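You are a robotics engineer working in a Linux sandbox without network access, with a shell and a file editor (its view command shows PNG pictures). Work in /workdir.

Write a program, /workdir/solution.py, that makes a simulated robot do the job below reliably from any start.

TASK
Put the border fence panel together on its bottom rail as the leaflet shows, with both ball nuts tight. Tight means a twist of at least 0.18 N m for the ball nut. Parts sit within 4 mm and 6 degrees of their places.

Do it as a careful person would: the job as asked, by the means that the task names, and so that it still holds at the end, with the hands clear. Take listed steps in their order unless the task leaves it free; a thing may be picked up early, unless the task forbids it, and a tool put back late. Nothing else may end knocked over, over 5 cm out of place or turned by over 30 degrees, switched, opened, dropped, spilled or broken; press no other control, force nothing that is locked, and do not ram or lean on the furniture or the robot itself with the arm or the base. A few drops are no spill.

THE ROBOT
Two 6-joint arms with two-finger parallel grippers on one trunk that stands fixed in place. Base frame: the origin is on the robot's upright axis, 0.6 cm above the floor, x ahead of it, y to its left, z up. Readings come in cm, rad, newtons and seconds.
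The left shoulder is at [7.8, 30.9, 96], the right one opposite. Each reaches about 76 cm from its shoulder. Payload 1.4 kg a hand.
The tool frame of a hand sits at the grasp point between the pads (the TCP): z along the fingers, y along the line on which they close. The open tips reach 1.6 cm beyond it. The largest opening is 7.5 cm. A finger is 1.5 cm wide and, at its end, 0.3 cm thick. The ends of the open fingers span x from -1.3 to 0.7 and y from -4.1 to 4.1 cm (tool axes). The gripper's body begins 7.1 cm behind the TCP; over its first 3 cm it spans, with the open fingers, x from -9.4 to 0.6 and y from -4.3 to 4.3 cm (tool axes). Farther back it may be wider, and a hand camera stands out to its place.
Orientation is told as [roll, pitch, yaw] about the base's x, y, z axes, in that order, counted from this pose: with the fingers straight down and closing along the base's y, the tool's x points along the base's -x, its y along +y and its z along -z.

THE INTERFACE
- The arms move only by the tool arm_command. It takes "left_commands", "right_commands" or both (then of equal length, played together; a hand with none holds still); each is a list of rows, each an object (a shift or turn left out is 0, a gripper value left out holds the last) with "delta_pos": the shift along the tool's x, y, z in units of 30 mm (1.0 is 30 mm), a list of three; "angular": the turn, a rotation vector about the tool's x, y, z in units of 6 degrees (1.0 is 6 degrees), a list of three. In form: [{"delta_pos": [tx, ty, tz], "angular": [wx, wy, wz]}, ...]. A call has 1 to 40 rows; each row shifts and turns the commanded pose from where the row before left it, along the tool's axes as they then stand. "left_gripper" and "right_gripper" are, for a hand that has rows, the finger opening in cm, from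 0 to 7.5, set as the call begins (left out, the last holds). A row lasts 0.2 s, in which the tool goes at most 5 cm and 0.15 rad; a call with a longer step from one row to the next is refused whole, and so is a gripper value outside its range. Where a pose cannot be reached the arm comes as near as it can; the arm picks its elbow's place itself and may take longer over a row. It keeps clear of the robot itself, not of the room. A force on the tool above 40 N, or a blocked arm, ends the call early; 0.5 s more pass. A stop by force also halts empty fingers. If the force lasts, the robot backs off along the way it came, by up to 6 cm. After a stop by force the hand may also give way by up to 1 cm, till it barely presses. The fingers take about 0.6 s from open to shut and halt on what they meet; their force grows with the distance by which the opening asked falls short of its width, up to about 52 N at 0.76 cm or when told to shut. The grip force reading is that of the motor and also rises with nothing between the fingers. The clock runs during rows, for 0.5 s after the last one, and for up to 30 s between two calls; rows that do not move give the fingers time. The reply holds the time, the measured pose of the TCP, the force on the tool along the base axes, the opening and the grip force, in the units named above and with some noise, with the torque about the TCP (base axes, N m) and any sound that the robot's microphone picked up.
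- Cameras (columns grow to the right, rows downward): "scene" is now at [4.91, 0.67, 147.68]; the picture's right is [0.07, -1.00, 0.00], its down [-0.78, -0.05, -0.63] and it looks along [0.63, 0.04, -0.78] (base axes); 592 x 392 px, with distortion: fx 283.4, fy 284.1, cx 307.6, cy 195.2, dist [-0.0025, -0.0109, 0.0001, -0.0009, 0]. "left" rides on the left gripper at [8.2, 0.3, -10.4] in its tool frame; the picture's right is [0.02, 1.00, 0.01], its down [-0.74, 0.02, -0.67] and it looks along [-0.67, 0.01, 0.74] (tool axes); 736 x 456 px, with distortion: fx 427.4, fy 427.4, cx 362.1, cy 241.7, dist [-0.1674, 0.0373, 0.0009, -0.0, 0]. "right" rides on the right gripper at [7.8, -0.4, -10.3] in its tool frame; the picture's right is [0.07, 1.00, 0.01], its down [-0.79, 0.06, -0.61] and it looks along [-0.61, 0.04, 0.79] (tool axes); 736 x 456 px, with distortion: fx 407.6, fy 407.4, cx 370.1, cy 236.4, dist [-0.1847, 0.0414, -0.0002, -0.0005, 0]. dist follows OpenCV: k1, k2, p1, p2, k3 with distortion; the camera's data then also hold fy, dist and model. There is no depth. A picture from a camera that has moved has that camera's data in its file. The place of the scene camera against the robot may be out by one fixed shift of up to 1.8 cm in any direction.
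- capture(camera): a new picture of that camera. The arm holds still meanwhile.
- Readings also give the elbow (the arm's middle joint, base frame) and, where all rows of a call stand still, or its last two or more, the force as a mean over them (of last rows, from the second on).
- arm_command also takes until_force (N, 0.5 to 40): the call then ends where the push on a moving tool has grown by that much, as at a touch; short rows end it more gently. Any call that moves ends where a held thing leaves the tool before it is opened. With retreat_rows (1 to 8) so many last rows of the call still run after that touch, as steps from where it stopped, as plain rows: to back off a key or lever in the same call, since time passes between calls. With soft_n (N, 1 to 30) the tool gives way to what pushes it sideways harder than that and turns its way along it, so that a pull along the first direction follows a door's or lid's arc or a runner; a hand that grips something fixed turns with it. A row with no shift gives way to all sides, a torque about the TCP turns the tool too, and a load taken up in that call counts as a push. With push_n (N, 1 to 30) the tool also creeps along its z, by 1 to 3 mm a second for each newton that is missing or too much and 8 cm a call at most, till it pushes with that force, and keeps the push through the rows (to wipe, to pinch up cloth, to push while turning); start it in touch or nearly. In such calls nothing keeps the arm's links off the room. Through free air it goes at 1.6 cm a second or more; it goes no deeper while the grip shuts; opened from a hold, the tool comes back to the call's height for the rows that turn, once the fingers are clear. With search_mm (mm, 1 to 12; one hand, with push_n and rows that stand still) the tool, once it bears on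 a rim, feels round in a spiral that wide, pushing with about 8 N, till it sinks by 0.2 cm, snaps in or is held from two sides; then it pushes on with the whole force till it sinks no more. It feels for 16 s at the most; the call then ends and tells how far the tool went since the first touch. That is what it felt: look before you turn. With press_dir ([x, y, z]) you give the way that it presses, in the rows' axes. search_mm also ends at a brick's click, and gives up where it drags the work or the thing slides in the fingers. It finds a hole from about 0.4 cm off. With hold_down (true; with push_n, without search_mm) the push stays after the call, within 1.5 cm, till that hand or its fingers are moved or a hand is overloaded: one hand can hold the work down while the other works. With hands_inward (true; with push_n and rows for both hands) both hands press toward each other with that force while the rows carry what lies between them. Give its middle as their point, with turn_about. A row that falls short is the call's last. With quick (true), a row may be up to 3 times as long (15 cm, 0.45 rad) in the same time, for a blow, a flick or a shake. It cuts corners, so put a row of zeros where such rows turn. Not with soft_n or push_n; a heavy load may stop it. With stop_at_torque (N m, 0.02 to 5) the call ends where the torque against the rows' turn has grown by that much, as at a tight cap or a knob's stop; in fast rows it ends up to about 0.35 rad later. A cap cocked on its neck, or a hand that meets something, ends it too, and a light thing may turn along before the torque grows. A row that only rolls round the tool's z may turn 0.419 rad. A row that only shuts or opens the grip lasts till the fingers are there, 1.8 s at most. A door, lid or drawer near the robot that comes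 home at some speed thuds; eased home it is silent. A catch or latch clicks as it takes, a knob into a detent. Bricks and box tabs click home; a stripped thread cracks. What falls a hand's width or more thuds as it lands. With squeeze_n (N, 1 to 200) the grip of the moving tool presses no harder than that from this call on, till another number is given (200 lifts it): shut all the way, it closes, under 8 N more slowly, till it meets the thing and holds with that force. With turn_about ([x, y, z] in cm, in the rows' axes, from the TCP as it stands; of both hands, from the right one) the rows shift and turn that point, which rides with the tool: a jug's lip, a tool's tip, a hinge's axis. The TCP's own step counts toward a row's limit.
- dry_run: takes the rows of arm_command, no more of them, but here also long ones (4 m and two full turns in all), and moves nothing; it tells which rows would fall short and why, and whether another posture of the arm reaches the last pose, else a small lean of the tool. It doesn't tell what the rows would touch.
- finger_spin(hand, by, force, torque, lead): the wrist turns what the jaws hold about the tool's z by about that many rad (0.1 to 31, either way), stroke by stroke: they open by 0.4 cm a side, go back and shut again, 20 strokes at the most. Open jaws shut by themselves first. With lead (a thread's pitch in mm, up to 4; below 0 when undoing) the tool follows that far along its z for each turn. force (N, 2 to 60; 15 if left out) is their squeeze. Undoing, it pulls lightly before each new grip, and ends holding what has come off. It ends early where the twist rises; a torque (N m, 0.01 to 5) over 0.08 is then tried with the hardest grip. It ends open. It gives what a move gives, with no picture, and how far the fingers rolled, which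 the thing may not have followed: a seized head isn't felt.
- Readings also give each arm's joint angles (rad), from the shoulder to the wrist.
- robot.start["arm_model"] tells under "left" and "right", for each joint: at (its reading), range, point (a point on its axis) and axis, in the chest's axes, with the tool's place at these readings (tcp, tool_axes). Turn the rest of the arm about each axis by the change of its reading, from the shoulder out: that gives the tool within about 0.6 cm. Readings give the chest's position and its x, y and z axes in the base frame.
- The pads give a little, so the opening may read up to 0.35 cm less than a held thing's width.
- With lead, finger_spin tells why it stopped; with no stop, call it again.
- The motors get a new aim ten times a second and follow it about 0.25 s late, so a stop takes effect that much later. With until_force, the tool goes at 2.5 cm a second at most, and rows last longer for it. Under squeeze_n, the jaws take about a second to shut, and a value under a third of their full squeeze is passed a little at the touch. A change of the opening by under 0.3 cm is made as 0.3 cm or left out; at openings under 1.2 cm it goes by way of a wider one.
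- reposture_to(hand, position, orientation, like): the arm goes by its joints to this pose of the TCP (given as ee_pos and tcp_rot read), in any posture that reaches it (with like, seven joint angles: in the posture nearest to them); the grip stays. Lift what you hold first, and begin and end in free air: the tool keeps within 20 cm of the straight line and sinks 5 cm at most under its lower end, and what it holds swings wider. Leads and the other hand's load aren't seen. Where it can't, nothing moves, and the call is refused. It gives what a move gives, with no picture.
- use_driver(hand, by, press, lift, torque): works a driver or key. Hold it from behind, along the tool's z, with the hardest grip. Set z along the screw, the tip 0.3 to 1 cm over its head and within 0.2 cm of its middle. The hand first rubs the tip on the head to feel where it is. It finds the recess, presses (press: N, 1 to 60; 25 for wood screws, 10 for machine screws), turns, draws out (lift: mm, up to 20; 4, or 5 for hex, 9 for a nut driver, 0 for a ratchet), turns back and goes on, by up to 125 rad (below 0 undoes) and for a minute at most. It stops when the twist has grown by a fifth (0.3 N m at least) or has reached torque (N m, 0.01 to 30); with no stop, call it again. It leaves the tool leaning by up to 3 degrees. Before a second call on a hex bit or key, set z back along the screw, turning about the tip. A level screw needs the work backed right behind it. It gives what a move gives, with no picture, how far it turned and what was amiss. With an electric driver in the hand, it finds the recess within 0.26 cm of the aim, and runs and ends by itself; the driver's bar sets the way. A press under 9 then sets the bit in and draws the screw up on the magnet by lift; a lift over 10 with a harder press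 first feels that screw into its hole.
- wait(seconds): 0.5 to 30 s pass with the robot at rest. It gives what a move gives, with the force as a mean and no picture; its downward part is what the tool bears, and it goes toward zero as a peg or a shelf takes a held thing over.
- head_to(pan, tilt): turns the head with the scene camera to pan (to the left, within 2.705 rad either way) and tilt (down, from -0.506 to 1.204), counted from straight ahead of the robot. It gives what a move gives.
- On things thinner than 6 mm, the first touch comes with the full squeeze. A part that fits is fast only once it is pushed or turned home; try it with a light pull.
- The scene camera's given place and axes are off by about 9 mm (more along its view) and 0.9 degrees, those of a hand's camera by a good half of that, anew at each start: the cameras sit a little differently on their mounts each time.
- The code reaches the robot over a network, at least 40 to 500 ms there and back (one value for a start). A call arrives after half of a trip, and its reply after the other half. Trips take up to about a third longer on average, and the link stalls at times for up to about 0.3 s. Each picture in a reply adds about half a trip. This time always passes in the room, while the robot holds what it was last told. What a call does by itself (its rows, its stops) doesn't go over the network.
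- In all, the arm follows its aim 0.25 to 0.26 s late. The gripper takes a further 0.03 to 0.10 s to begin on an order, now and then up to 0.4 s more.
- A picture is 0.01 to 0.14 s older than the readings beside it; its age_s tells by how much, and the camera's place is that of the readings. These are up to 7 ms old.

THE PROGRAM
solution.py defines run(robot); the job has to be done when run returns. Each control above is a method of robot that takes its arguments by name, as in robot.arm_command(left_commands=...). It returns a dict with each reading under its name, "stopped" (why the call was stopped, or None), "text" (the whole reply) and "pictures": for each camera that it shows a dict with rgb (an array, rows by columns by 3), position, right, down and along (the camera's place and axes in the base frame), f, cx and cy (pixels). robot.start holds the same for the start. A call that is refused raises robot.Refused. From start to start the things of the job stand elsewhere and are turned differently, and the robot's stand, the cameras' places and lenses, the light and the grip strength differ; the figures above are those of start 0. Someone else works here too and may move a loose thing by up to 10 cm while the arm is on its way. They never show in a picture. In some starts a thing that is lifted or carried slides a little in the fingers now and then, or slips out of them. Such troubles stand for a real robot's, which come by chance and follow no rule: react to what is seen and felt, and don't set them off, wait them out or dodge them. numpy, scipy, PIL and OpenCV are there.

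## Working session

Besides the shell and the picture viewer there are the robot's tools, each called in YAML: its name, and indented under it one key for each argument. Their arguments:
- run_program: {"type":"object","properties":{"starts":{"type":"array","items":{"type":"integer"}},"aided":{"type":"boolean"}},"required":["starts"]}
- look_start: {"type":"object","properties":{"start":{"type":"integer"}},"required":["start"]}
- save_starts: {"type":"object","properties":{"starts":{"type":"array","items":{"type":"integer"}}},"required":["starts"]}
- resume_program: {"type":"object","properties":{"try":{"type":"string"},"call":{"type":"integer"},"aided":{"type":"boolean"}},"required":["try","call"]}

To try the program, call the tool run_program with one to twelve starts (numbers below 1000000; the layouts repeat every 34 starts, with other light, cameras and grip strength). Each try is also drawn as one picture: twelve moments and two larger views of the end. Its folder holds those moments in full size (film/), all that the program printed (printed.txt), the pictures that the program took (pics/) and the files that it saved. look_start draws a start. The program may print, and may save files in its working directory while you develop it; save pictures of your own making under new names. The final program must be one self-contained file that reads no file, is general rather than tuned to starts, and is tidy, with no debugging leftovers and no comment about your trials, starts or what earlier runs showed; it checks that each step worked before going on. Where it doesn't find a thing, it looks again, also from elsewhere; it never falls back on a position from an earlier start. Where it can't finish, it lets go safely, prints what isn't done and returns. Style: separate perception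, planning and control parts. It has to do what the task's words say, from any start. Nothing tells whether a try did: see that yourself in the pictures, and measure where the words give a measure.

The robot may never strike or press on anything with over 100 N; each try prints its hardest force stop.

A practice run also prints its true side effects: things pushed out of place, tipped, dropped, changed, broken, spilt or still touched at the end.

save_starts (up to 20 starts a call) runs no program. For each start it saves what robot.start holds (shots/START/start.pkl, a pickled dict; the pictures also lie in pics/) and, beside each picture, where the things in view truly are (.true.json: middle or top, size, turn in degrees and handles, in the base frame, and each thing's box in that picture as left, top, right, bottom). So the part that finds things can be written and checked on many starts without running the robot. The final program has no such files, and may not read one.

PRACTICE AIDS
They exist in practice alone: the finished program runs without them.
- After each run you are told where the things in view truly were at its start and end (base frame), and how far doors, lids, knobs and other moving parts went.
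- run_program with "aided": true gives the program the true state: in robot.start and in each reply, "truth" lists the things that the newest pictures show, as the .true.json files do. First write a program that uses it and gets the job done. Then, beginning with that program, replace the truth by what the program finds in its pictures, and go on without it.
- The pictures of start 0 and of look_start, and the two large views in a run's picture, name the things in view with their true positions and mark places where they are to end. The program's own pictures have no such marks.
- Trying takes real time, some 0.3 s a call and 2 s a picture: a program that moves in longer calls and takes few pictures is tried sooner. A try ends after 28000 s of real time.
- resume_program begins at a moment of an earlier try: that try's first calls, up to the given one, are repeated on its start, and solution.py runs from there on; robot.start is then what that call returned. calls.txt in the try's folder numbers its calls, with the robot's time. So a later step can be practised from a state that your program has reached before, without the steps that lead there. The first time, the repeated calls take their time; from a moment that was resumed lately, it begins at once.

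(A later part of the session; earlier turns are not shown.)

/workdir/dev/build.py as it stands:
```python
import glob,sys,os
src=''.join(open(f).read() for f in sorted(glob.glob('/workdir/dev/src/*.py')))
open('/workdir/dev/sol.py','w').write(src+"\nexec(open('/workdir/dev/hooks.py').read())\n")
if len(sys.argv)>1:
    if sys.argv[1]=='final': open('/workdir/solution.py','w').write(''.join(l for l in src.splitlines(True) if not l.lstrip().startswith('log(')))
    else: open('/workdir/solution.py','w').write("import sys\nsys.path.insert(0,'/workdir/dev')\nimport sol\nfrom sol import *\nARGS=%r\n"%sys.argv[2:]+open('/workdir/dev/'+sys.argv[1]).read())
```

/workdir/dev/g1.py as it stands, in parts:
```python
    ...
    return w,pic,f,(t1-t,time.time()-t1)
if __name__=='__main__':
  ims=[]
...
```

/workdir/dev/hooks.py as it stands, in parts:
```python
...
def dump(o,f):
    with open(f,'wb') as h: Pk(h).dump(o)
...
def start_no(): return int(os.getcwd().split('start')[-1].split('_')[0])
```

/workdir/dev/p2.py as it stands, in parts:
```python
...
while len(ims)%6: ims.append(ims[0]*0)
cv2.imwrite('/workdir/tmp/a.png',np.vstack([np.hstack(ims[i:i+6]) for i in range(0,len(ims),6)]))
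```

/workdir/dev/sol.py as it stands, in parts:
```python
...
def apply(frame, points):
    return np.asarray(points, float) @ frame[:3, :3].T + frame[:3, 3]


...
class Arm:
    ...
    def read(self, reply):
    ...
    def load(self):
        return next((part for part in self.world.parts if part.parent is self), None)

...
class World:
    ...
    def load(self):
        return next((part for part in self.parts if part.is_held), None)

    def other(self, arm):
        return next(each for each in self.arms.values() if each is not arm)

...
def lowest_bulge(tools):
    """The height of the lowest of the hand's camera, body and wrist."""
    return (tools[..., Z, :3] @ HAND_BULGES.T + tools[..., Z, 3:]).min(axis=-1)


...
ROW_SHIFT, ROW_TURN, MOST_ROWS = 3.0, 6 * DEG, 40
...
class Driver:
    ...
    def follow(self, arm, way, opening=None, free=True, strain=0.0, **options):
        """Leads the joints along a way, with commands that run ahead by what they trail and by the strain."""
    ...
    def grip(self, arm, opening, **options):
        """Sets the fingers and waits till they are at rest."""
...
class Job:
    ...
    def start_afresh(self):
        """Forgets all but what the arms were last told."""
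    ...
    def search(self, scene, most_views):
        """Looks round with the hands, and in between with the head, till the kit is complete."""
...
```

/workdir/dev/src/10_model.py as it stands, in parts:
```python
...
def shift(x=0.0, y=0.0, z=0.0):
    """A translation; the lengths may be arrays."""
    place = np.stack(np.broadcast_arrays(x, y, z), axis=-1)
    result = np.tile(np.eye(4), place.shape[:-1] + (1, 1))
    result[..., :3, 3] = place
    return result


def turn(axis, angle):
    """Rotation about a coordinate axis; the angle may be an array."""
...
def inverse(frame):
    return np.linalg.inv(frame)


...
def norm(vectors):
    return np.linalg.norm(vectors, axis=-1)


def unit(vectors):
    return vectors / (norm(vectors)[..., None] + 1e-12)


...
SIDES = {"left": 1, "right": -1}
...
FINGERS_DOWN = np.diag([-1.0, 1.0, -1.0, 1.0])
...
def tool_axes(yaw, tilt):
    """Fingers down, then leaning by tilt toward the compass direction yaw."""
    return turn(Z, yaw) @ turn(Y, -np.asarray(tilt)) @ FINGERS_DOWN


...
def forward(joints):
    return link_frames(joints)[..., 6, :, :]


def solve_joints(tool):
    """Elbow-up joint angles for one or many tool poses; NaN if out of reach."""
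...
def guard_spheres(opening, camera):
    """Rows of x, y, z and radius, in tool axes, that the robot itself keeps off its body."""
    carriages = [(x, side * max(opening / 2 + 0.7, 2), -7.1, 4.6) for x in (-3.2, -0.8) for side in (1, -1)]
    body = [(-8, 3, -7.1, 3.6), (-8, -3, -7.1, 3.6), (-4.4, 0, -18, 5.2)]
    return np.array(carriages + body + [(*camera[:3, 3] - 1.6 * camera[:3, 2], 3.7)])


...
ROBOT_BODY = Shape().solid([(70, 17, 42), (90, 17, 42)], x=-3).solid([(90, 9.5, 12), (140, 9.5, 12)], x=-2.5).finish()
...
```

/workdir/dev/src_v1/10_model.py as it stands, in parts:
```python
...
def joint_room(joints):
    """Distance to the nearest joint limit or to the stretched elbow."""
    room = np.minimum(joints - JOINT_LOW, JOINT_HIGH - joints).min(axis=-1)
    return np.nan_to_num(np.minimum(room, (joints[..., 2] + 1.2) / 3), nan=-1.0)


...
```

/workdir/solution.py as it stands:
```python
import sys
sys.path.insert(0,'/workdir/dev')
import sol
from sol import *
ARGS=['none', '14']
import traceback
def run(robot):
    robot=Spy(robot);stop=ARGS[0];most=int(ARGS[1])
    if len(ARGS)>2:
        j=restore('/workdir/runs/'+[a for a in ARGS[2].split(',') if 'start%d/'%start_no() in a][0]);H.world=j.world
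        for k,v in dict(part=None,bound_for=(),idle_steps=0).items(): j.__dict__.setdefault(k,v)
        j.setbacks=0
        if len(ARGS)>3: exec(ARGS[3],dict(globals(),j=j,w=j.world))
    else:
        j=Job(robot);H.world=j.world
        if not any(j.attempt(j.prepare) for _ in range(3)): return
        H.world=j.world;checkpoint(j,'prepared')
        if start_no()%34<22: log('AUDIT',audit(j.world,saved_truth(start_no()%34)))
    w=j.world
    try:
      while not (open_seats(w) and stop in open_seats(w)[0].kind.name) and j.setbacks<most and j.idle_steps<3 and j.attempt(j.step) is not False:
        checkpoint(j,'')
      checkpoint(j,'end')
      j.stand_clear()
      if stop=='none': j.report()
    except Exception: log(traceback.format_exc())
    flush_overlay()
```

```bash
cd /workdir/dev && grep -n "^def \|^JOINT_\|^FINGERS_DOWN" src/10_model.py | tr '\n' ';' | cut -c1-2200; grep -n "def tool_axes" -A4 src/*.py; cat > e16.py <<'E'
def lee(T,op,cam):
    sp,(low,high)=guard_spheres(op,cam),ROBOT_BODY.boxes[0];ce=(T[...,None,:,:]@shift(*sp[:,:3].T))[...,:3,3]
    return (norm(np.maximum(low-ce,ce-high).clip(min=0))-sp[:,3]).min(axis=-1)
def run(robot):
    j=Job(robot);j.start_afresh();w=j.world;rnd=np.random.default_rng(start_no());out=[];t0=time.time()
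    for arm in w.arms.values():
      s=SIDES[arm.name];ik=lambda T:solve_joints(inverse(arm.nominal_foot)@T)
      j.driver.follow(arm,np.linspace(arm.joints,ik(shift(36,36*s,98)@FINGERS_DOWN),10))
      for op,n in ((4.3,int(ARGS[0])),(7.5,int(ARGS[0])//3)):
        j.driver.grip(arm,op)
        for k in range(n):
            while 1:
                T=shift(rnd.uniform(10,35),s*rnd.choice([rnd.uniform(-10,62),rnd.uniform(30,58)]),rnd.choice([rnd.uniform(75,80),rnd.uniform(75,95)]))@tool_axes(rnd.uniform(-3.14,3.14),rnd.uniform(-.8,1.3))@turn(Z,rnd.normal(0,.4))
                d=unit(np.r_[1,s*rnd.uniform(0,2)*(abs(T[1,3])>40),0]);Ts=shift(*np.outer(d,np.arange(14,-14,-.25)))@T
                l=lee(Ts,op,arm.camera.local);i=np.argmax(l<5)
                if not 0<i<len(l)-30: continue
                Ts=Ts[i:i+30];q=ik(Ts)
                if lee(Ts[-1],op,arm.camera.local)<0 and arm.joint_room(q).min()>.03 and lowest_bulge(Ts).min()>76 and norm(np.diff(q,axis=0)).max()<.1: break
            way=np.r_[np.linspace(arm.command,q[0],11),q[1:]];F=forward(way)
            rows=[{"delta_pos":(t[:3]/ROW_SHIFT).tolist(),"angular":(t[3:]/ROW_TURN).tolist()} for t in map(to_twist,inverse(F[:-1])@F[1:])]
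            try: r=robot.dry_run(**{arm.name+'_commands':rows})
            except robot.Refused as e: print(e);continue
            out.append((arm.name,op,arm.camera.local,way[1:],r['text']))
            if len(out)<3: print(r['text'][:700],list(r)[:9],time.time()-t0)
    pickle.dump(out,open('guard.pkl','wb'))
E
python3 build.py e16.py 3
```

```text
32:def pose(axes=None, place=(0, 0, 0)):;40:def shift(x=0.0, y=0.0, z=0.0):;48:def turn(axis, angle):;59:def inverse(frame):;63:def apply(frame, points):;67:def norm(vectors):;71:def unit(vectors):;75:def from_twist(twist):;79:def to_twist(frame):;83:def adjoint(frame):;91:def between(first, last, share):;95:def heading(frame):;99:def lean(frame):;103:def spin(frame):;108:def wrap(angle, period=2 * np.pi):;117:JOINT_AXES = (Z, Y, Y, Y, Z, X);121:JOINT_LOW = np.array([-2.2, -1.536, -1.536, -1.536, -1.45, -2.059]);122:JOINT_HIGH = np.array([2.2, 2.059, 1.483, 1.536, 1.45, 2.059]);123:FINGERS_DOWN = np.diag([-1.0, 1.0, -1.0, 1.0]);128:def tool_axes(yaw, tilt):;133:def link_frames(joints):;143:def forward(joints):;147:def solve_joints(tool):;168:def joint_twists(frames, seen_from):;175:def gravity_torques(joints):;194:def ring(z, half_x, half_y=None, sides=4, x=0.0, y=0.0, bevel=0.0):;294:def bottom_rail_shape():;305:def top_rail_shape():;315:def shoe_shape():;320:def picket_shape(length, twist=None):;334:def post_shape():;340:def nut_shape():;347:def finial_shape():;353:def board_shape(reach=(13.2, 13.8, 13.2, 13.8), is_rack=False):;366:def loaded_rack_shape():;376:def leaflet_shape():;436:def hand_shape(opening):;446:def hand_spheres(opening, camera):;461:def guard_spheres(opening, camera):;
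src/10_model.py:128:def tool_axes(yaw, tilt):
src/10_model.py-129-    """Fingers down, then leaning by tilt toward the compass direction yaw."""
src/10_model.py-130-    return turn(Z, yaw) @ turn(Y, -np.asarray(tilt)) @ FINGERS_DOWN
src/10_model.py-131-
src/10_model.py-132-
```

run_program:
  starts: [57]
  aided: true

```text
start 57: the program ran to its end; ended at 16 s after 15 calls; force stops 0; side effects: none; picture: runs/053_start57/film.png
truly, at the start (base frame, cm): bottom rail middle [38.3, -12.3, 75.8], turned -106.0 degrees; picket shoe middle [59.9, 31.1, 75.4], turned -155.0 degrees; plain picket middle [54.2, 26.6, 85.1], turned 82.0 degrees; bud finial middle [27.1, -39.4, 77.9], turned -147.0 degrees; picket shoe middle [28.0, 2.9, 74.8], turned 97.0 degrees; twisted picket middle [52.9, 20.7, 86.1], turned 77.0 degrees; bud finial middle [37.8, -56.5, 77.9], turned -99.0 degrees; picket shoe middle [44.0, 33.4, 75.7], turned 58.0 degrees; twisted picket middle [51.5, 14.8, 86.1], turned 167.0 degrees; bud finial middle [31.1, -42.2, 77.9], turned 153.0 degrees; picket shoe middle [40.5, 50.8, 74.8], turned 149.0 degrees; plain picket middle [47.9, 10.8, 85.1], turned 139.0 degrees; bud finial middle [23.4, -60.1, 77.0], turned -177.0 degrees; end post middle [43.4, 24.1, 84.3], turned 77.0 degrees; end post middle [41.5, 15.9, 84.3], turned -106.0 degrees; punched top rail middle [33.1, -35.6, 76.3], turned -7.0 degrees
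truly, at the end (base frame, cm): bottom rail middle [38.3, -12.3, 75.8], turned -106.0 degrees; picket shoe middle [59.9, 31.1, 75.4], turned -155.0 degrees; plain picket middle [54.2, 26.6, 85.1], turned 82.0 degrees; bud finial middle [27.1, -39.4, 77.9], turned -147.0 degrees; picket shoe middle [28.0, 2.9, 74.8], turned 97.0 degrees; twisted picket middle [52.9, 20.7, 86.1], turned 77.0 degrees; bud finial middle [37.8, -56.5, 77.9], turned -99.0 degrees; picket shoe middle [44.0, 33.4, 75.7], turned 58.0 degrees; twisted picket middle [51.5, 14.8, 86.1], turned 167.0 degrees; bud finial middle [31.1, -42.2, 77.9], turned 153.0 degrees; picket shoe middle [40.5, 50.8, 74.8], turned 149.0 degrees; plain picket middle [47.9, 10.8, 85.1], turned 139.0 degrees; end post middle [43.4, 24.1, 84.3], turned 77.0 degrees; end post middle [41.5, 15.9, 84.3], turned -106.0 degrees; punched top rail middle [33.1, -35.6, 76.3], turned -7.0 degrees; ball nut middle [19.6, -40.2, 76.3], turned -60.0 degrees
every row is in reach ['stopped', 'text', 'every row is in reach', 'truth', 'pictures'] 2.8445229530334473
every row is in reach ['stopped', 'text', 'every row is in reach', 'truth', 'pictures'] 3.087092399597168
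```

```bash
cd /workdir/dev && python3 - <<'E'
from sol import *
exec(open('e16.py').read())
for n,op,cam,way,t in pickle.load(open('../runs/053_start57/guard.pkl','rb')):
    T=shift(6,30*SIDES[n],96)@forward(way);print(n,op,T[-1,:3,3],lee(T,op,cam)[[9,-1]],t[:500].replace('\n','|'))
E
```

```text
left 4.3 [17.57 47.13 76.97] [ 4.81 -1.27] every row is in reach
left 4.3 [14.51 48.74 75.99] [ 4.98 -0.98] every row is in reach
left 4.3 [17.93  0.83 78.36] [ 4.84 -0.84] every row is in reach
left 7.5 [21.59 32.38 88.88] [ 4.95 -0.22] every row is in reach
right 4.3 [ 13.39 -54.46  76.24] [ 4.88 -0.05] every row is in reach
right 4.3 [  6.36 -49.41  81.21] [ 4.93 -0.83] every row is in reach
right 4.3 [ 24.31 -35.93  75.45] [ 4.87 -2.38] every row is in reach
right 7.5 [ 16.15 -48.08  78.85] [ 4.96 -1.51] every row is in reach
```

```bash
cd /workdir/dev && sed -i 's/np.arange(14,-14,-.25)/np.arange(14,-24,-.4)/; s/lee(Ts\[-1\],op,arm.camera.local)<0 /lee(Ts[-1],op,arm.camera.local)<-3 /' e16.py && python3 build.py e16.py 6
```

```text
(no output)
```

run_program:
  starts: [57]
  aided: true

```text
start 57: the program ran to its end; ended at 20 s after 23 calls; force stops 0; side effects: none; picture: runs/054_start57/film.png
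truly, at the start (base frame, cm): bottom rail middle [38.3, -12.3, 75.8], turned -106.0 degrees; picket shoe middle [59.9, 31.1, 75.4], turned -155.0 degrees; plain picket middle [54.2, 26.6, 85.1], turned 82.0 degrees; bud finial middle [27.1, -39.4, 77.9], turned -147.0 degrees; picket shoe middle [28.0, 2.9, 74.8], turned 97.0 degrees; twisted picket middle [52.9, 20.7, 86.1], turned 77.0 degrees; bud finial middle [37.8, -56.5, 77.9], turned -99.0 degrees; picket shoe middle [44.0, 33.4, 75.7], turned 58.0 degrees; twisted picket middle [51.5, 14.8, 86.1], turned 167.0 degrees; bud finial middle [31.1, -42.2, 77.9], turned 153.0 degrees; picket shoe middle [40.5, 50.8, 74.8], turned 149.0 degrees; plain picket middle [47.9, 10.8, 85.1], turned 139.0 degrees; bud finial middle [23.4, -60.1, 77.0], turned -177.0 degrees; end post middle [43.4, 24.1, 84.3], turned 77.0 degrees; end post middle [41.5, 15.9, 84.3], turned -106.0 degrees; punched top rail middle [33.1, -35.6, 76.3], turned -7.0 degrees
truly, at the end (base frame, cm): bottom rail middle [38.3, -12.3, 75.8], turned -106.0 degrees; picket shoe middle [59.9, 31.1, 75.4], turned -155.0 degrees; plain picket middle [54.2, 26.6, 85.1], turned 82.0 degrees; bud finial middle [27.1, -39.4, 77.9], turned -147.0 degrees; picket shoe middle [28.0, 2.9, 74.8], turned 97.0 degrees; twisted picket middle [52.9, 20.7, 86.1], turned 77.0 degrees; bud finial middle [37.8, -56.5, 77.9], turned -99.0 degrees; picket shoe middle [44.0, 33.4, 75.7], turned 58.0 degrees; twisted picket middle [51.5, 14.8, 86.1], turned 167.0 degrees; bud finial middle [31.1, -42.2, 77.9], turned 153.0 degrees; picket shoe middle [40.5, 50.8, 74.8], turned 149.0 degrees; plain picket middle [47.9, 10.8, 85.1], turned 139.0 degrees; end post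 middle [43.4, 24.1, 84.3], turned 77.0 degrees; end post middle [41.5, 15.9, 84.3], turned -106.0 degrees; punched top rail middle [33.1, -35.6, 76.3], turned -7.0 degrees; ball nut middle [19.6, -40.2, 76.3], turned -60.0 degrees
every row is in reach ['stopped', 'text', 'every row is in reach', 'truth', 'pictures'] 3.0268640518188477
left hand would fall short: row 29, 30, 31, 32, 33, 34, 35, 36, 37, 38, 39 (row 29: the arm would meet the robot's body; short by 0.4 cm and 0.0 rad; no clear posture reaches the last pose from here) ['stopped', 'text', 'left hand would fall short', 'truth', 'pictures'] 3.351236581802368
```

```bash
cd /workdir/dev && python3 - <<'E'
from sol import *
import glob
exec(open('e16.py').read())
for n,op,cam,way,t in pickle.load(open(sorted(glob.glob('../runs/05*_start57/guard.pkl'))[-1],'rb')):
    T=shift(6,30*SIDES[n],96)@forward(way);print(n,op,T[-1,:3,3],lee(T,op,cam)[[9,24,-1]],t[:260].replace('\n','|'))
E
```

```text
left 4.3 [11.49 45.2  75.99] [ 4.71 -0.26 -3.7 ] every row is in reach
left 4.3 [13.63  0.83 78.36] [ 4.89 -0.23 -3.82] left hand would fall short: row 29, 30, 31, 32, 33, 34, 35, 36, 37, 38, 39 (row 29: the arm would meet the robot's body; short by 0.4 cm and 0.0 rad; no clear posture reaches the last pose from here)
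left 4.3 [16.54 39.97 75.49] [ 4.87 -0.02 -3.6 ] left hand would fall short: row 24, 25, 26, 27, 28, 29, 30, 31, 32, 33, 34, 35, 36, 37, 38, 39 (row 24: the arm would meet the robot's body; short by 0.5 cm and 0.0 rad; no clear posture reaches the last pose from here)
left 4.3 [21.21 35.93 75.45] [ 4.98 -1.02 -3.7 ] left hand would fall short: row 26, 27, 28, 29, 30, 31, 32, 33, 34, 35, 36, 37, 38, 39 (row 26: the arm would meet the robot's body; short by 0.3 cm and 0.0 rad; no clear posture reaches the last pose from here; it does with the tool turned by [-0.227, 0.122, 
left 4.3 [ 4.62 40.87 78.85] [ 4.69 -0.64 -3.75] left hand would fall short: row 17, 18, 19, 20, 21, 22, 23, 24, 25, 26, 27, 28, 29, 30, 31, 32, 33, 34, 35, 36, 37, 38, 39 (row 17: the arm would meet the robot's body; short by 0.4 cm and 0.0 rad; no clear posture reaches the last pose from here)
left 4.3 [18.05 38.85 80.33] [ 4.87 -1.03 -4.6 ] left hand would fall short: row 24, 25, 26, 27, 28, 29, 30, 31, 32, 33, 34, 35, 36, 37, 38, 39 (row 24: the arm would meet the robot's body; short by 0.6 cm and 0.0 rad; no clear posture reaches the last pose from here)
left 7.5 [14.88 34.81 82.57] [ 4.65 -1.34 -4.28] left hand would fall short: row 25, 26, 27, 28, 29, 30, 31, 32, 33, 34, 35, 36, 37, 38, 39 (row 25: the arm would meet the robot's body; short by 0.4 cm and 0.0 rad; no clear posture reaches the last pose from here)
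left 7.5 [11.94 49.97 83.35] [ 4.63 -0.93 -4.6 ] left hand would fall short: row 24, 25, 26, 27, 28, 29, 30, 31, 32, 33, 34, 35, 36, 37, 38, 39 (row 24: the arm would meet the robot's body; short by 0.3 cm and 0.0 rad; no clear posture reaches the last pose from here; it does with the tool turned by [-0.489,
right 4.3 [ 20.04 -36.12  77.56] [ 4.97 -1.03 -3.7 ] right hand would fall short: row 21, 22, 23, 24, 25, 26, 27, 28, 29, 30, 31, 32, 33, 34, 35, 36, 37, 38, 39 (row 21: the arm would meet the robot's body; short by 0.3 cm and 0.0 rad; no clear posture reaches the last pose from here; it does with the tool turne
right 4.3 [ 11.38 -32.88  86.4 ] [ 4.81 -0.82 -3.79] right hand would fall short: row 21, 22, 23, 24, 25, 26, 27, 28, 29, 30, 31, 32, 33, 34, 35, 36, 37, 38, 39 (row 21: the arm would meet the robot's body; short by 0.4 cm and 0.0 rad; no clear posture reaches the last pose from here)
right 4.3 [ 14.86 -21.2   80.05] [ 4.91 -1.09 -4.6 ] right hand would fall short: row 23, 24, 25, 26, 27, 28, 29, 30, 31, 32, 33, 34, 35, 36, 37, 38, 39 (row 23: the arm would meet the robot's body; short by 0.3 cm and 0.0 rad; no clear posture reaches the last pose from here)
right 4.3 [ 11.14 -45.51  78.  ] [ 4.7 -1.3 -4.6] right hand would fall short: row 25, 26, 27, 28, 29, 30, 31, 32, 33, 34, 35, 36, 37, 38, 39 (row 25: the arm would meet the robot's body; short by 0.6 cm and 0.0 rad; no clear posture reaches the last pose from here)
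right 4.3 [ 17.17 -18.52  75.37] [ 4.82 -1.18 -4.6 ] right hand would fall short: row 21, 22, 23, 24, 25, 26, 27, 28, 29, 30, 31, 32, 33, 34, 35, 36, 37, 38, 39 (row 21: the arm would meet the robot's body; short by 0.5 cm and 0.0 rad; no clear posture reaches the last pose from here)
right 4.3 [16.26 -7.34 78.13] [ 4.75 -1.25 -3.52] right hand would fall short: row 33, 34, 35, 36, 37, 38, 39 (row 33: the arm would meet the robot's body; short by 0.4 cm and 0.0 rad; no clear posture reaches the last pose from here)
right 7.5 [ 16.2  -34.09  77.19] [ 4.9 -1.1 -4.6] right hand would fall short: row 24, 25, 26, 28, 29, 30, 31, 32, 33, 34, 35, 36, 37, 38, 39 (row 24: the arm would meet the robot's body; short by 0.4 cm and 0.0 rad; no clear posture reaches the last pose from here)
right 7.5 [ 16.8  -39.3   79.58] [ 4.97 -1.03 -4.6 ] right hand would fall short: row 24, 25, 26, 27, 28, 29, 30, 31, 32, 33, 34, 35, 36, 37, 38, 39 (row 24: the arm would meet the robot's body; short by 0.6 cm and 0.0 rad; no clear posture reaches the last pose from here)
```

```bash
cd /workdir/dev && sed -i '/if len(out)<3: print/d' e16.py && python3 build.py e16.py 300
```

```text
(no output)
```

run_program:
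  starts: [57,56]
  aided: true

```text
start 57: the program ran to its end; ended at 350 s after 807 calls; force stops 0; side effects: none; picture: runs/055_start57/film.png
truly, at the start (base frame, cm): bottom rail middle [38.3, -12.3, 75.8], turned -106.0 degrees; picket shoe middle [59.9, 31.1, 75.4], turned -155.0 degrees; plain picket middle [54.2, 26.6, 85.1], turned 82.0 degrees; bud finial middle [27.1, -39.4, 77.9], turned -147.0 degrees; picket shoe middle [28.0, 2.9, 74.8], turned 97.0 degrees; twisted picket middle [52.9, 20.7, 86.1], turned 77.0 degrees; bud finial middle [37.8, -56.5, 77.9], turned -99.0 degrees; picket shoe middle [44.0, 33.4, 75.7], turned 58.0 degrees; twisted picket middle [51.5, 14.8, 86.1], turned 167.0 degrees; bud finial middle [31.1, -42.2, 77.9], turned 153.0 degrees; picket shoe middle [40.5, 50.8, 74.8], turned 149.0 degrees; plain picket middle [47.9, 10.8, 85.1], turned 139.0 degrees; bud finial middle [23.4, -60.1, 77.0], turned -177.0 degrees; end post middle [43.4, 24.1, 84.3], turned 77.0 degrees; end post middle [41.5, 15.9, 84.3], turned -106.0 degrees; punched top rail middle [33.1, -35.6, 76.3], turned -7.0 degrees
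truly, at the end (base frame, cm): bottom rail middle [38.3, -12.3, 75.8], turned -106.0 degrees; picket shoe middle [59.9, 31.1, 75.4], turned -155.0 degrees; plain picket middle [54.2, 26.6, 85.1], turned 82.0 degrees; bud finial middle [27.1, -39.4, 77.9], turned -147.0 degrees; picket shoe middle [28.0, 2.9, 74.8], turned 97.0 degrees; twisted picket middle [52.9, 20.7, 86.1], turned 77.0 degrees; bud finial middle [37.8, -56.5, 77.9], turned -99.0 degrees; picket shoe middle [44.0, 33.4, 75.7], turned 58.0 degrees; twisted picket middle [51.5, 14.8, 86.1], turned 167.0 degrees; bud finial middle [31.1, -42.2, 77.9], turned 153.0 degrees; picket shoe middle [40.5, 50.8, 74.8], turned 149.0 degrees; plain picket middle [47.9, 10.8, 85.1], turned 139.0 degrees; end post middle [43.4, 24.1, 84.3], turned 77.0 degrees; end post middle [41.5, 15.9, 84.3], turned -106.0 degrees; punched top rail middle [33.1, -35.6, 76.3], turned -7.0 degrees; ball nut middle [19.6, -40.2, 76.3], turned -60.0 degrees

start 56: the program ran to its end; ended at 89 s after 807 calls; force stops 0; side effects: none; picture: runs/055_start56/film.png
truly, at the start (base frame, cm): bottom rail middle [39.2, 13.5, 75.4], turned -64.0 degrees; picket shoe middle [32.7, 49.8, 75.3], turned 69.0 degrees; plain picket middle [25.6, 54.8, 84.7], turned -154.0 degrees; bud finial middle [46.7, -3.7, 76.5], turned -161.0 degrees; picket shoe middle [24.2, 20.7, 74.4], turned 125.0 degrees; twisted picket middle [28.3, 49.3, 85.8], turned -159.0 degrees; bud finial middle [63.9, -3.9, 77.6], turned -156.0 degrees; picket shoe middle [45.4, 24.6, 74.4], turned -27.0 degrees; twisted picket middle [31.1, 43.9, 85.8], turned -58.0 degrees; bud finial middle [57.9, -16.1, 77.6], turned -178.0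 degrees; picket shoe middle [30.8, -0.3, 74.4], turned 174.0 degrees; plain picket middle [33.9, 38.4, 84.7], turned 23.0 degrees; bud finial middle [36.2, -12.9, 74.6], turned 5.0 degrees; end post middle [18.9, 45.8, 83.9], turned 117.0 degrees; end post middle [22.7, 38.3, 83.9], turned 118.0 degrees; punched top rail middle [53.4, -6.3, 76.1], turned 36.0 degrees
truly, at the end (base frame, cm): bottom rail middle [39.2, 13.5, 75.4], turned -64.0 degrees; picket shoe middle [32.7, 49.8, 75.3], turned 69.0 degrees; plain picket middle [25.6, 54.8, 84.7], turned -154.0 degrees; bud finial middle [46.7, -3.7, 76.5], turned -161.0 degrees; picket shoe middle [24.2, 20.7, 74.4], turned 125.0 degrees; twisted picket middle [28.3, 49.3, 85.8], turned -159.0 degrees; bud finial middle [63.9, -3.9, 77.6], turned -156.0 degrees; picket shoe middle [45.4, 24.6, 74.4], turned -27.0 degrees; twisted picket middle [31.1, 43.9, 85.8], turned -58.0 degrees; bud finial middle [57.9, -16.1, 77.6], turned -178.0 degrees; picket shoe middle [30.8, -0.3, 74.4], turned 174.0 degrees; plain picket middle [33.9, 38.4, 84.7], turned 23.0 degrees; bud finial middle [36.2, -12.9, 74.6], turned 5.0 degrees; end post middle [18.9, 45.8, 83.9], turned 117.0 degrees; end post middle [22.7, 38.3, 83.9], turned 118.0 degrees; punched top rail middle [53.4, -6.3, 76.1], turned 36.0 degrees
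```

```bash
cd /workdir/dev && export OMP_NUM_THREADS=1; cat > p4.py <<'E'
from sol import *
import re
from scipy.optimize import least_squares
D=[];free=[];other={}
for st in (56,57):
  for n,op,cam,way,t in pickle.load(open('../runs/055_start%d/guard.pkl'%st,'rb')):
    T=shift(6,30*SIDES[n],96)@forward(way);m=re.search(r"\(row (\d+): ([^;]*); short by ([\d.]+) cm",t)
    if not m: free.append((T[-1],op,cam));continue
    i=int(m[1])-1
    if 'body' not in m[2] or i<10: other[m[2],i<10]=other.get((m[2],i<10),0)+1;continue
    d=unit(T[-1,:3,3]-T[-2,:3,3]);D.append((shift(*-d*float(m[3]))@T[i],op,cam,way[i],st,n))
print(len(D),len(free),other)
T=np.array([d[0] for d in D]);OP=np.array([d[1] for d in D]);CAM=np.array([d[2] for d in D]);Q=np.array([d[3] for d in D])
def old(i):
    sp,(low,high)=guard_spheres(OP[i],CAM[i]),ROBOT_BODY.boxes[0];ce=apply(T[i],sp[:,:3]);g=norm(np.maximum(low-ce,ce-high).clip(min=0))-sp[:,3];return g.min(),g.argmin(),*ce[g.argmin()]
O=np.array([old(i) for i in range(len(D))])
if __name__=='__main__':
  print('old',np.percentile(O[:,0],[1,5,25,50,75,95,99]))
  for k in range(8):
    s=O[:,1]==k
    if s.sum(): print(k,s.sum(),np.percentile(O[s,0],[5,25,50,75,95]))
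  im=np.full((600,1200,3),255,np.uint8);cols=[(255,0,0),(255,0,0),(0,160,0),(0,160,0),(0,0,255),(0,0,255),(0,0,0),(200,0,200)]
  for g,k,x,y,z in O:
    cv2.circle(im,(int(20+9*abs(y)),int(350-50*g)),2,cols[int(k)],-1)
    if abs(y)<35: cv2.circle(im,(int(650+16*(z-72)),int(350-50*g)),2,cols[int(k)],-1)
  for g in range(-4,6): cv2.putText(im,str(g),(0,350-50*g),0,.4,(0,0,0))
  for y in range(0,65,10): cv2.putText(im,str(y),(20+9*y,590),0,.4,(0,0,0))
  for z in range(75,105,5): cv2.putText(im,str(z),(650+16*(z-72),590),0,.4,(0,0,0))
  cv2.imwrite('/workdir/tmp/a.png',im)
E
python3 p4.py
```

```text
1462 138 {}
old [-3.7  -3.7  -1.04 -0.22  0.38  1.69  2.96]
0 99 [-1.41 -0.59 -0.23  0.12  1.7 ]
1 117 [-1.61 -0.69 -0.12  0.3   0.96]
2 259 [-1.37 -0.56 -0.18  0.24  2.57]
3 256 [-1.73 -0.56 -0.13  0.31  2.11]
4 90 [-1.82  0.12  0.58  0.89  1.91]
5 102 [-1.87  0.22  0.61  0.84  1.73]
6 32 [-2.02 -1.52 -0.71 -0.34  0.13]
7 507 [-3.7  -2.46 -0.81  0.02  0.78]
```

View /workdir/tmp/a.png

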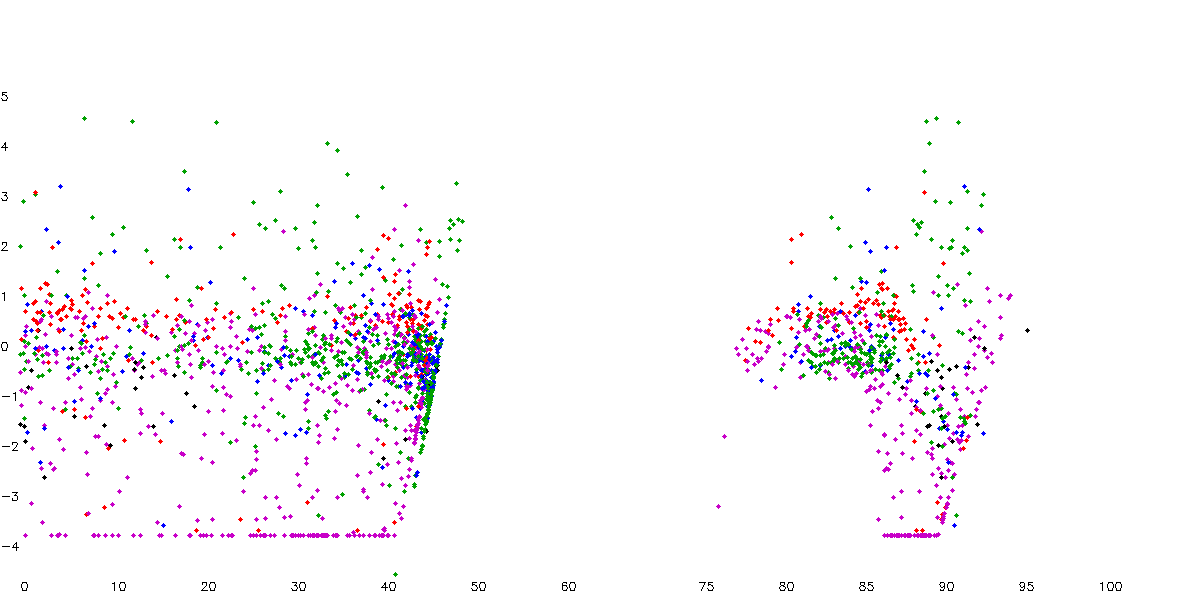

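```bash
cd /workdir/dev && export OMP_NUM_THREADS=1; cat > p5.py <<'E'
from p4 import *
import sys
# spheres: x,y,z,r,moves-with-opening
S0=np.array([(0,.2,1.4,2.7,1),(0.6,2,-5,2.7,1),(-9,2,-5,2.7,1),(0,3.5,-7.1,3.3,0),(-8.5,3.5,-7.1,3.3,0),(-4.4,0,-18,5.2,0),(-4.4,3,-9.5,3.5,0),(-4.4,0,-12,5.2,0)])
C0=np.array([(0,0,-1.6,3.7),(0,2,-3,3.0)])
def gaps(p,T=T,OP=OP,CAM=CAM):
    box=p[:3];S=p[3:3+4*len(S0)].reshape(-1,4);C=p[3+4*len(S0):].reshape(-1,4);cs=[];rs=[]
    for s in (1,-1):
        loc=np.repeat(S[None,:,:3],len(T),0);loc[...,1]=s*(loc[...,1]+S0[:,4]*OP[:,None]/2);cs.append(loc);rs.append(S[:,3])
        cs.append((C[:,:3]*(s,1,1))@CAM[:,:3,:3].swapaxes(1,2)+CAM[:,None,:3,3]);rs.append(C[:,3])
    ce=np.concatenate(cs,1)@T[:,:3,:3].swapaxes(1,2)+T[:,None,:3,3];ce[...,1]=abs(ce[...,1]);o=ce-box
    return norm(o.clip(min=0))+o.max(-1).clip(max=0)-np.concatenate(rs)
p0=np.r_[14,41,87,S0[:,:4].ravel(),C0.ravel()];best=None;rnd=np.random.default_rng(0)
for k in range(6):
    r=least_squares(lambda p:np.r_[gaps(p).min(1),.1*(p-p0)],p0+rnd.normal(0,.5,len(p0))*(k>0),loss='soft_l1',f_scale=.2,max_nfev=40)
    if best is None or r.cost<best.cost: best=r
p=best.x;g=gaps(p);print(p[:3]);print(np.c_[p[3:].reshape(-1,4),np.bincount(g.argmin(1)%(len(S0)+len(C0)),minlength=len(S0)+len(C0))]);print(np.percentile(g.min(1),[.2,1,5,25,50,75,95,99,99.8]))
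F=gaps(p,*(np.array([f[i] for f in free]) for i in range(3))).min(1);print('free',np.percentile(F,[0,5,25,50]))
for st in (56,57):
  for n in SIDES:
    s=np.array([d[4]==st and d[5]==n for d in D]);c=s&(g.argmin(1)%(len(S0)+len(C0))>=len(S0));print(st,n,CAM[s][0][:3,3],np.median(g.min(1)[s]).round(2),np.percentile(g.min(1)[c],[10,50,90]))
E
time python3 p5.py
```

```text
1462 138 {}
[15.66 42.68 85.99]
[[ -0.55   0.43   0.16   1.27 269.  ]
 [ -0.9    0.28  -5.5    3.14 344.  ]
 [ -7.05   0.35  -6.45   3.09 157.  ]
 [ -0.01   3.79  -6.1    1.67 188.  ]
 [ -8.8    3.81  -6.1    1.6  145.  ]
 [ -4.33   0.   -17.6    3.54   6.  ]
 [ -4.01   0.76  -6.39   4.76  78.  ]
 [ -4.93   0.15 -13.23   3.32   4.  ]
 [  0.45   0.94  -0.78   1.65  92.  ]
 [ -1.18  -0.96  -3.13   0.17 179.  ]]
[-2.49 -1.65 -0.79 -0.19  0.    0.18  0.65  1.17  1.97]
free [-1.11 -0.56  0.01  0.64]
56 left [  7.93   0.24 -10.24] -0.08 [-0.65 -0.04  0.54]
56 right [  8.56  -0.5  -10.43] 0.02 [-0.64 -0.22  0.2 ]
57 left [  8.3    0.41 -10.18] 0.03 [-0.59 -0.09  0.56]
57 right [  7.6   -0.76 -10.12] 0.05 [-0.28  0.41  0.71]
real	0m26.943s
user	0m21.558s
sys	0m5.348s
```

```bash
cd /workdir/dev && export OMP_NUM_THREADS=1; cat > p5.py <<'E'
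from p4 import *
import sys
S0=np.array([(0,.2,1.0,1.3,1),(0,1,-4,2.,1),(-8.5,1,-4.5,2.,1),(0,3.8,-6.1,1.6,0),(-8.8,3.8,-6.1,1.6,0),(-4.4,0,-18,3.6,0),(-4.4,3,-7,2,0),(2.5,0,-13,1.5,0),(-1,2,-9,1.5,0),(-8,2,-9,1.5,0)])
C0=np.array([(1,1,0,1.3),(1,-1,0,1.3),(1,1,-2,1.3),(1,-1,-2,1.3)])
N=len(S0)+len(C0)
def gaps(p,T=T,OP=OP,CAM=CAM,full=0):
    box=p[:3];S=p[3:3+4*len(S0)].reshape(-1,4);C=p[3+4*len(S0):].reshape(-1,4);cs=[];rs=[]
    for s in (1,-1):
        loc=np.repeat(S[None,:,:3],len(T),0);loc[...,1]=s*(loc[...,1]+S0[:,4]*OP[:,None]/2);cs.append(loc);rs.append(S[:,3])
        cs.append((C[:,:3]*(s,1,1))@CAM[:,:3,:3].swapaxes(1,2)+CAM[:,None,:3,3]);rs.append(C[:,3])
    ce=np.concatenate(cs,1)@T[:,:3,:3].swapaxes(1,2)+T[:,None,:3,3];ce[...,1]=abs(ce[...,1]);o=ce-box
    if full: return ce
    return norm(o.clip(min=0))+o.max(-1).clip(max=0)-np.concatenate(rs)
p0=np.r_[15.6,42.6,86,S0[:,:4].ravel(),C0.ravel()];best=None;rnd=np.random.default_rng(0)
for k in range(6):
    r=least_squares(lambda p:np.r_[gaps(p).min(1),.1*(p-p0)],p0+rnd.normal(0,.3,len(p0))*(k>0),loss='soft_l1',f_scale=.2,max_nfev=50)
    if best is None or r.cost<best.cost: best=r
p=best.x;g=gaps(p);k=g.argmin(1);e=g.min(1);print(p[:3]);print(np.c_[p[3:].reshape(-1,4),np.bincount(k%N,minlength=N),[e[k%N==i].std() for i in range(N)]]);print(np.percentile(e,[.2,1,5,25,50,75,95,99,99.8]))
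F=gaps(p,*(np.array([f[i] for f in free]) for i in range(3))).min(1);print('free',np.percentile(F,[0,5,25,50]))
ce=gaps(p,full=1)[np.arange(len(k)),k]
for i in np.r_[np.argsort(-e)[:10],np.argsort(e)[:8]]: print(round(e[i],1),k[i]%N,ce[i].round(1),OP[i],D[i][4:],T[i,:3,2],Q[i].round(1))
E
time python3 p5.py 2>&1 | grep -v -i warn
```

```text
1462 138 {}
[15.85 42.86 86.06]
[[ -0.59   0.4    0.14   1.13 271.     0.74]
 [ -0.92   0.28  -5.47   2.95 356.     0.3 ]
 [ -7.72   1.21  -6.21   2.01 160.     0.37]
 [  0.15   3.99  -6.18   1.25 191.     0.16]
 [ -9.12   4.23  -6.     0.92 110.     0.23]
 [ -4.32   0.   -16.66   3.42   9.     0.22]
 [ -4.45   0.9   -6.38   4.43  88.     0.31]
 [  1.32  -0.08 -14.11   2.09   2.     0.02]
 [ -0.95   2.39  -8.57   1.61   1.     0.  ]
 [ -8.     1.53  -9.43   2.1    7.     0.09]
 [  2.34  -0.86  -0.14  -0.49  56.     0.61]
 [  2.01  -3.21  -1.42  -1.66  36.     0.56]
 [  0.49   1.56  -1.84   0.97  10.     0.62]
 [  1.22  -0.87  -3.2   -0.05 165.     0.6 ]]
[-2.51 -1.65 -0.77 -0.17  0.    0.17  0.65  1.16  1.79]
free [-1.38 -0.66  0.08  0.78]
2.7 10 [11.5 31.7 88.3] 7.5 (57, 'right') [ 0.27 -0.11 -0.96] [-0.1 -0.3  1.2  0.4 -0.1 -0.2]
2.2 1 [20.7 18.9 87.8] 7.5 (57, 'right') [ 0.32  0.18 -0.93] [ 0.4 -0.3  1.2  0.3  0.   0.1]
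1.8 11 [11.4 31.6 86.2] 4.3 (57, 'right') [ 0.72  0.02 -0.69] [ 0.  -1.   1.3  0.4 -0.  -0.2]
1.8 10 [12.3 28.5 87.4] 7.5 (57, 'right') [ 0.17 -0.18 -0.97] [-0.1 -0.2  1.2  0.4 -0.2  0.1]
1.6 0 [18.6 34.  84.9] 4.3 (57, 'left') [-0.02 -0.53 -0.85] [ 0.7  0.1  0.8  1.  -0.4  0. ]
1.6 6 [15.3 27.2 92.1] 4.3 (56, 'right') [ 0.04 -0.71 -0.71] [ 0.8 -0.1  1.1  1.2 -0.5 -0.7]
1.4 0 [18.4  6.6 84.6] 4.3 (56, 'right') [-0.66 -0.03 -0.75] [ 0.9  1.  -0.4  1.5  0.5  0.5]
1.3 11 [11.9 24.3 85.7] 4.3 (57, 'left') [ 0.5   0.28 -0.82] [ 0.1 -0.8  1.3  0.4  0.2 -0.5]
1.3 11 [ 9.9 27.7 85.7] 4.3 (56, 'right') [ 0.54 -0.21 -0.82] [-0.4 -0.8  1.4  0.4  0.   0.4]
1.3 10 [12.  28.7 86.9] 4.3 (57, 'left') [ 0.06 -0.03 -1.  ] [ 0.2  0.1  1.1  0.3 -0.  -0. ]
-3.9 13 [11.9 36.6 76.2] 4.3 (57, 'right') [ 0.69  0.55 -0.48] [-0.9  0.6  1.1 -0.1  1.1 -0.6]
-3.3 0 [13.7 35.9 73. ] 7.5 (56, 'right') [-0.43 -0.54 -0.73] [-0.   0.7  1.   0.4 -0.6 -0.1]
-3.2 13 [12.6 16.9 76.4] 4.3 (56, 'right') [-0.05 -0.88 -0.46] [ 0.6  0.7  0.8  0.9 -0.8  1.9]
-2.5 0 [14.5 39.9 74.8] 4.3 (56, 'left') [-0.58 -0.27 -0.77] [0.8 0.8 0.6 0.8 0.2 0. ]
-2.3 13 [-0.5 40.5 75.3] 4.3 (56, 'left') [ 0.69  0.3  -0.66] [ 1.7  0.3  1.3 -0.4 -0.8  1. ]
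-2.1 0 [14.9 40.3 74.1] 4.3 (57, 'right') [-0.34  0.54 -0.77] [-0.8  0.8  0.6  0.8  0.2 -0.5]
-2.0 0 [15.  41.6 74.7] 4.3 (57, 'right') [-0.51  0.09 -0.85] [-0.5  0.7  0.8  0.7 -0.2 -0.2]
-1.9 0 [15.1  4.2 74.7] 7.5 (56, 'left') [-0.48 -0.04 -0.88] [-1.1  1.  -0.1  0.9 -0.5 -1.1]
real	1m5.791s
user	0m50.174s
sys	0m15.586s
```

```bash
cd /workdir/dev && export OMP_NUM_THREADS=1; cat > p5.py <<'E'
from p4 import *
S0=np.array([(0,.2,1.0,2,1),(-.9,.3,-5.5,3.7,1),(-7.7,1.2,-6.2,2.8,1),(0,4,-6.1,2,0),(-9,4,-6.1,2,0),(-4.4,0,-17,4.3,0),(-4.4,1,-6.4,5.2,0),(8,1,-11,1.8,0),(8,1,-13,1.8,0),(4,1,-13.5,1.8,0)])
N=len(S0)
def gaps(p,T=T,OP=OP,CAM=CAM,full=0):
    S=p[4:].reshape(-1,4);cs=[];rs=[]
    for s in (1,-1):
        loc=np.repeat(S[None,:,:3],len(T),0);loc[...,1]=s*(loc[...,1]+S0[:,4]*OP[:,None]/2);cs.append(loc);rs.append(S[:,3])
    ce=np.concatenate(cs,1)@T[:,:3,:3].swapaxes(1,2)+T[:,None,:3,3];ce[...,1]=abs(ce[...,1]);o=ce-p[:3];o[...,2]=np.maximum(o[...,2],p[3]-ce[...,2])
    if full: return ce
    return norm(o.clip(min=0))+o.max(-1).clip(max=0)-np.concatenate(rs)
p0=np.r_[15,42,85,78,S0[:,:4].ravel()];best=None;rnd=np.random.default_rng(0)
for k in range(5):
    r=least_squares(lambda p:np.r_[gaps(p).min(1),.1*(p-p0),5*(p[0]-15)],p0+rnd.normal(0,.3,len(p0))*(k>0),loss='soft_l1',f_scale=.2,max_nfev=50)
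    if best is None or r.cost<best.cost: best=r
p=best.x;g=gaps(p);k=g.argmin(1);e=g.min(1);print(p[:4]);print(np.c_[p[4:].reshape(-1,4),np.bincount(k%N,minlength=N),[e[k%N==i].std() for i in range(N)]]);print(np.percentile(e,[.2,1,5,25,50,75,95,99,99.8]))
F=gaps(p,*(np.array([f[i] for f in free]) for i in range(3))).min(1);print('free',np.percentile(F,[0,5,25,50]))
ce=gaps(p,full=1)[np.arange(len(k)),k]
for i in np.r_[np.argsort(-e)[:6],np.argsort(e)[:4]]: print(round(e[i],1),k[i]%N,ce[i].round(1),OP[i],D[i][4:],T[i,:3,2])
E
python3 p5.py 2>&1 | grep -v -i warn
```

```text
  ret = _var(a, axis=axis, dtype=dtype, out=out, ddof=ddof,
  arrmean = um.true_divide(arrmean, div, out=arrmean,
  ret = ret.dtype.type(ret / rcount)
1462 138 {}
[15.3  42.35 85.49 80.19]
[[ -0.52  -0.64  -0.14   2.84 206.     0.32]
 [ -0.8    0.62  -5.21   3.22 459.     0.28]
 [ -7.74   0.76  -6.38   3.13 157.     0.3 ]
 [ -0.01   3.93  -6.26   1.93 142.     0.19]
 [ -8.41   3.49  -6.14   2.47 110.     0.14]
 [ -4.23   0.   -16.56   4.25  13.     0.24]
 [ -4.28   1.04  -6.31   4.99 101.     0.23]
 [  8.06  -0.   -12.23   2.73 153.     0.66]
 [ 10.34  -2.72 -12.03   0.34 121.     0.68]
 [  3.32   0.61 -12.91   0.7    0.      nan]]
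[-1.69 -1.39 -0.5  -0.16 -0.    0.16  0.53  1.05  2.11]
free [-0.72 -0.31  0.21  0.79]
2.9 7 [11.4 32.8 91.1] 7.5 (57, 'right') [ 0.27 -0.11 -0.96]
2.4 7 [11.6 31.8 90.6] 4.3 (57, 'right') [ 0.72  0.02 -0.69]
2.3 7 [11.5 26.  90.5] 7.5 (57, 'right') [ 0.32  0.18 -0.93]
2.1 7 [12.2 26.3 90.3] 4.3 (57, 'left') [ 0.5   0.28 -0.82]
2.0 8 [ 9.5 35.4 87.8] 4.3 (57, 'left') [ 0.74  0.02 -0.67]
2.0 7 [12.1 29.6 90.2] 7.5 (57, 'right') [ 0.17 -0.18 -0.97]
-1.9 8 [12.8 40.8 83.2] 4.3 (57, 'right') [ 0.56 -0.07 -0.83]
-1.9 0 [14.7 43.3 83.5] 7.5 (57, 'right') [-0.43  0.1  -0.9 ]
-1.8 8 [ 4.9 40.9 83.6] 4.3 (57, 'left') [ 0.84 -0.13 -0.53]
-1.7 8 [ 9.4 41.  82.8] 4.3 (57, 'right') [ 0.46 -0.21 -0.86]
```

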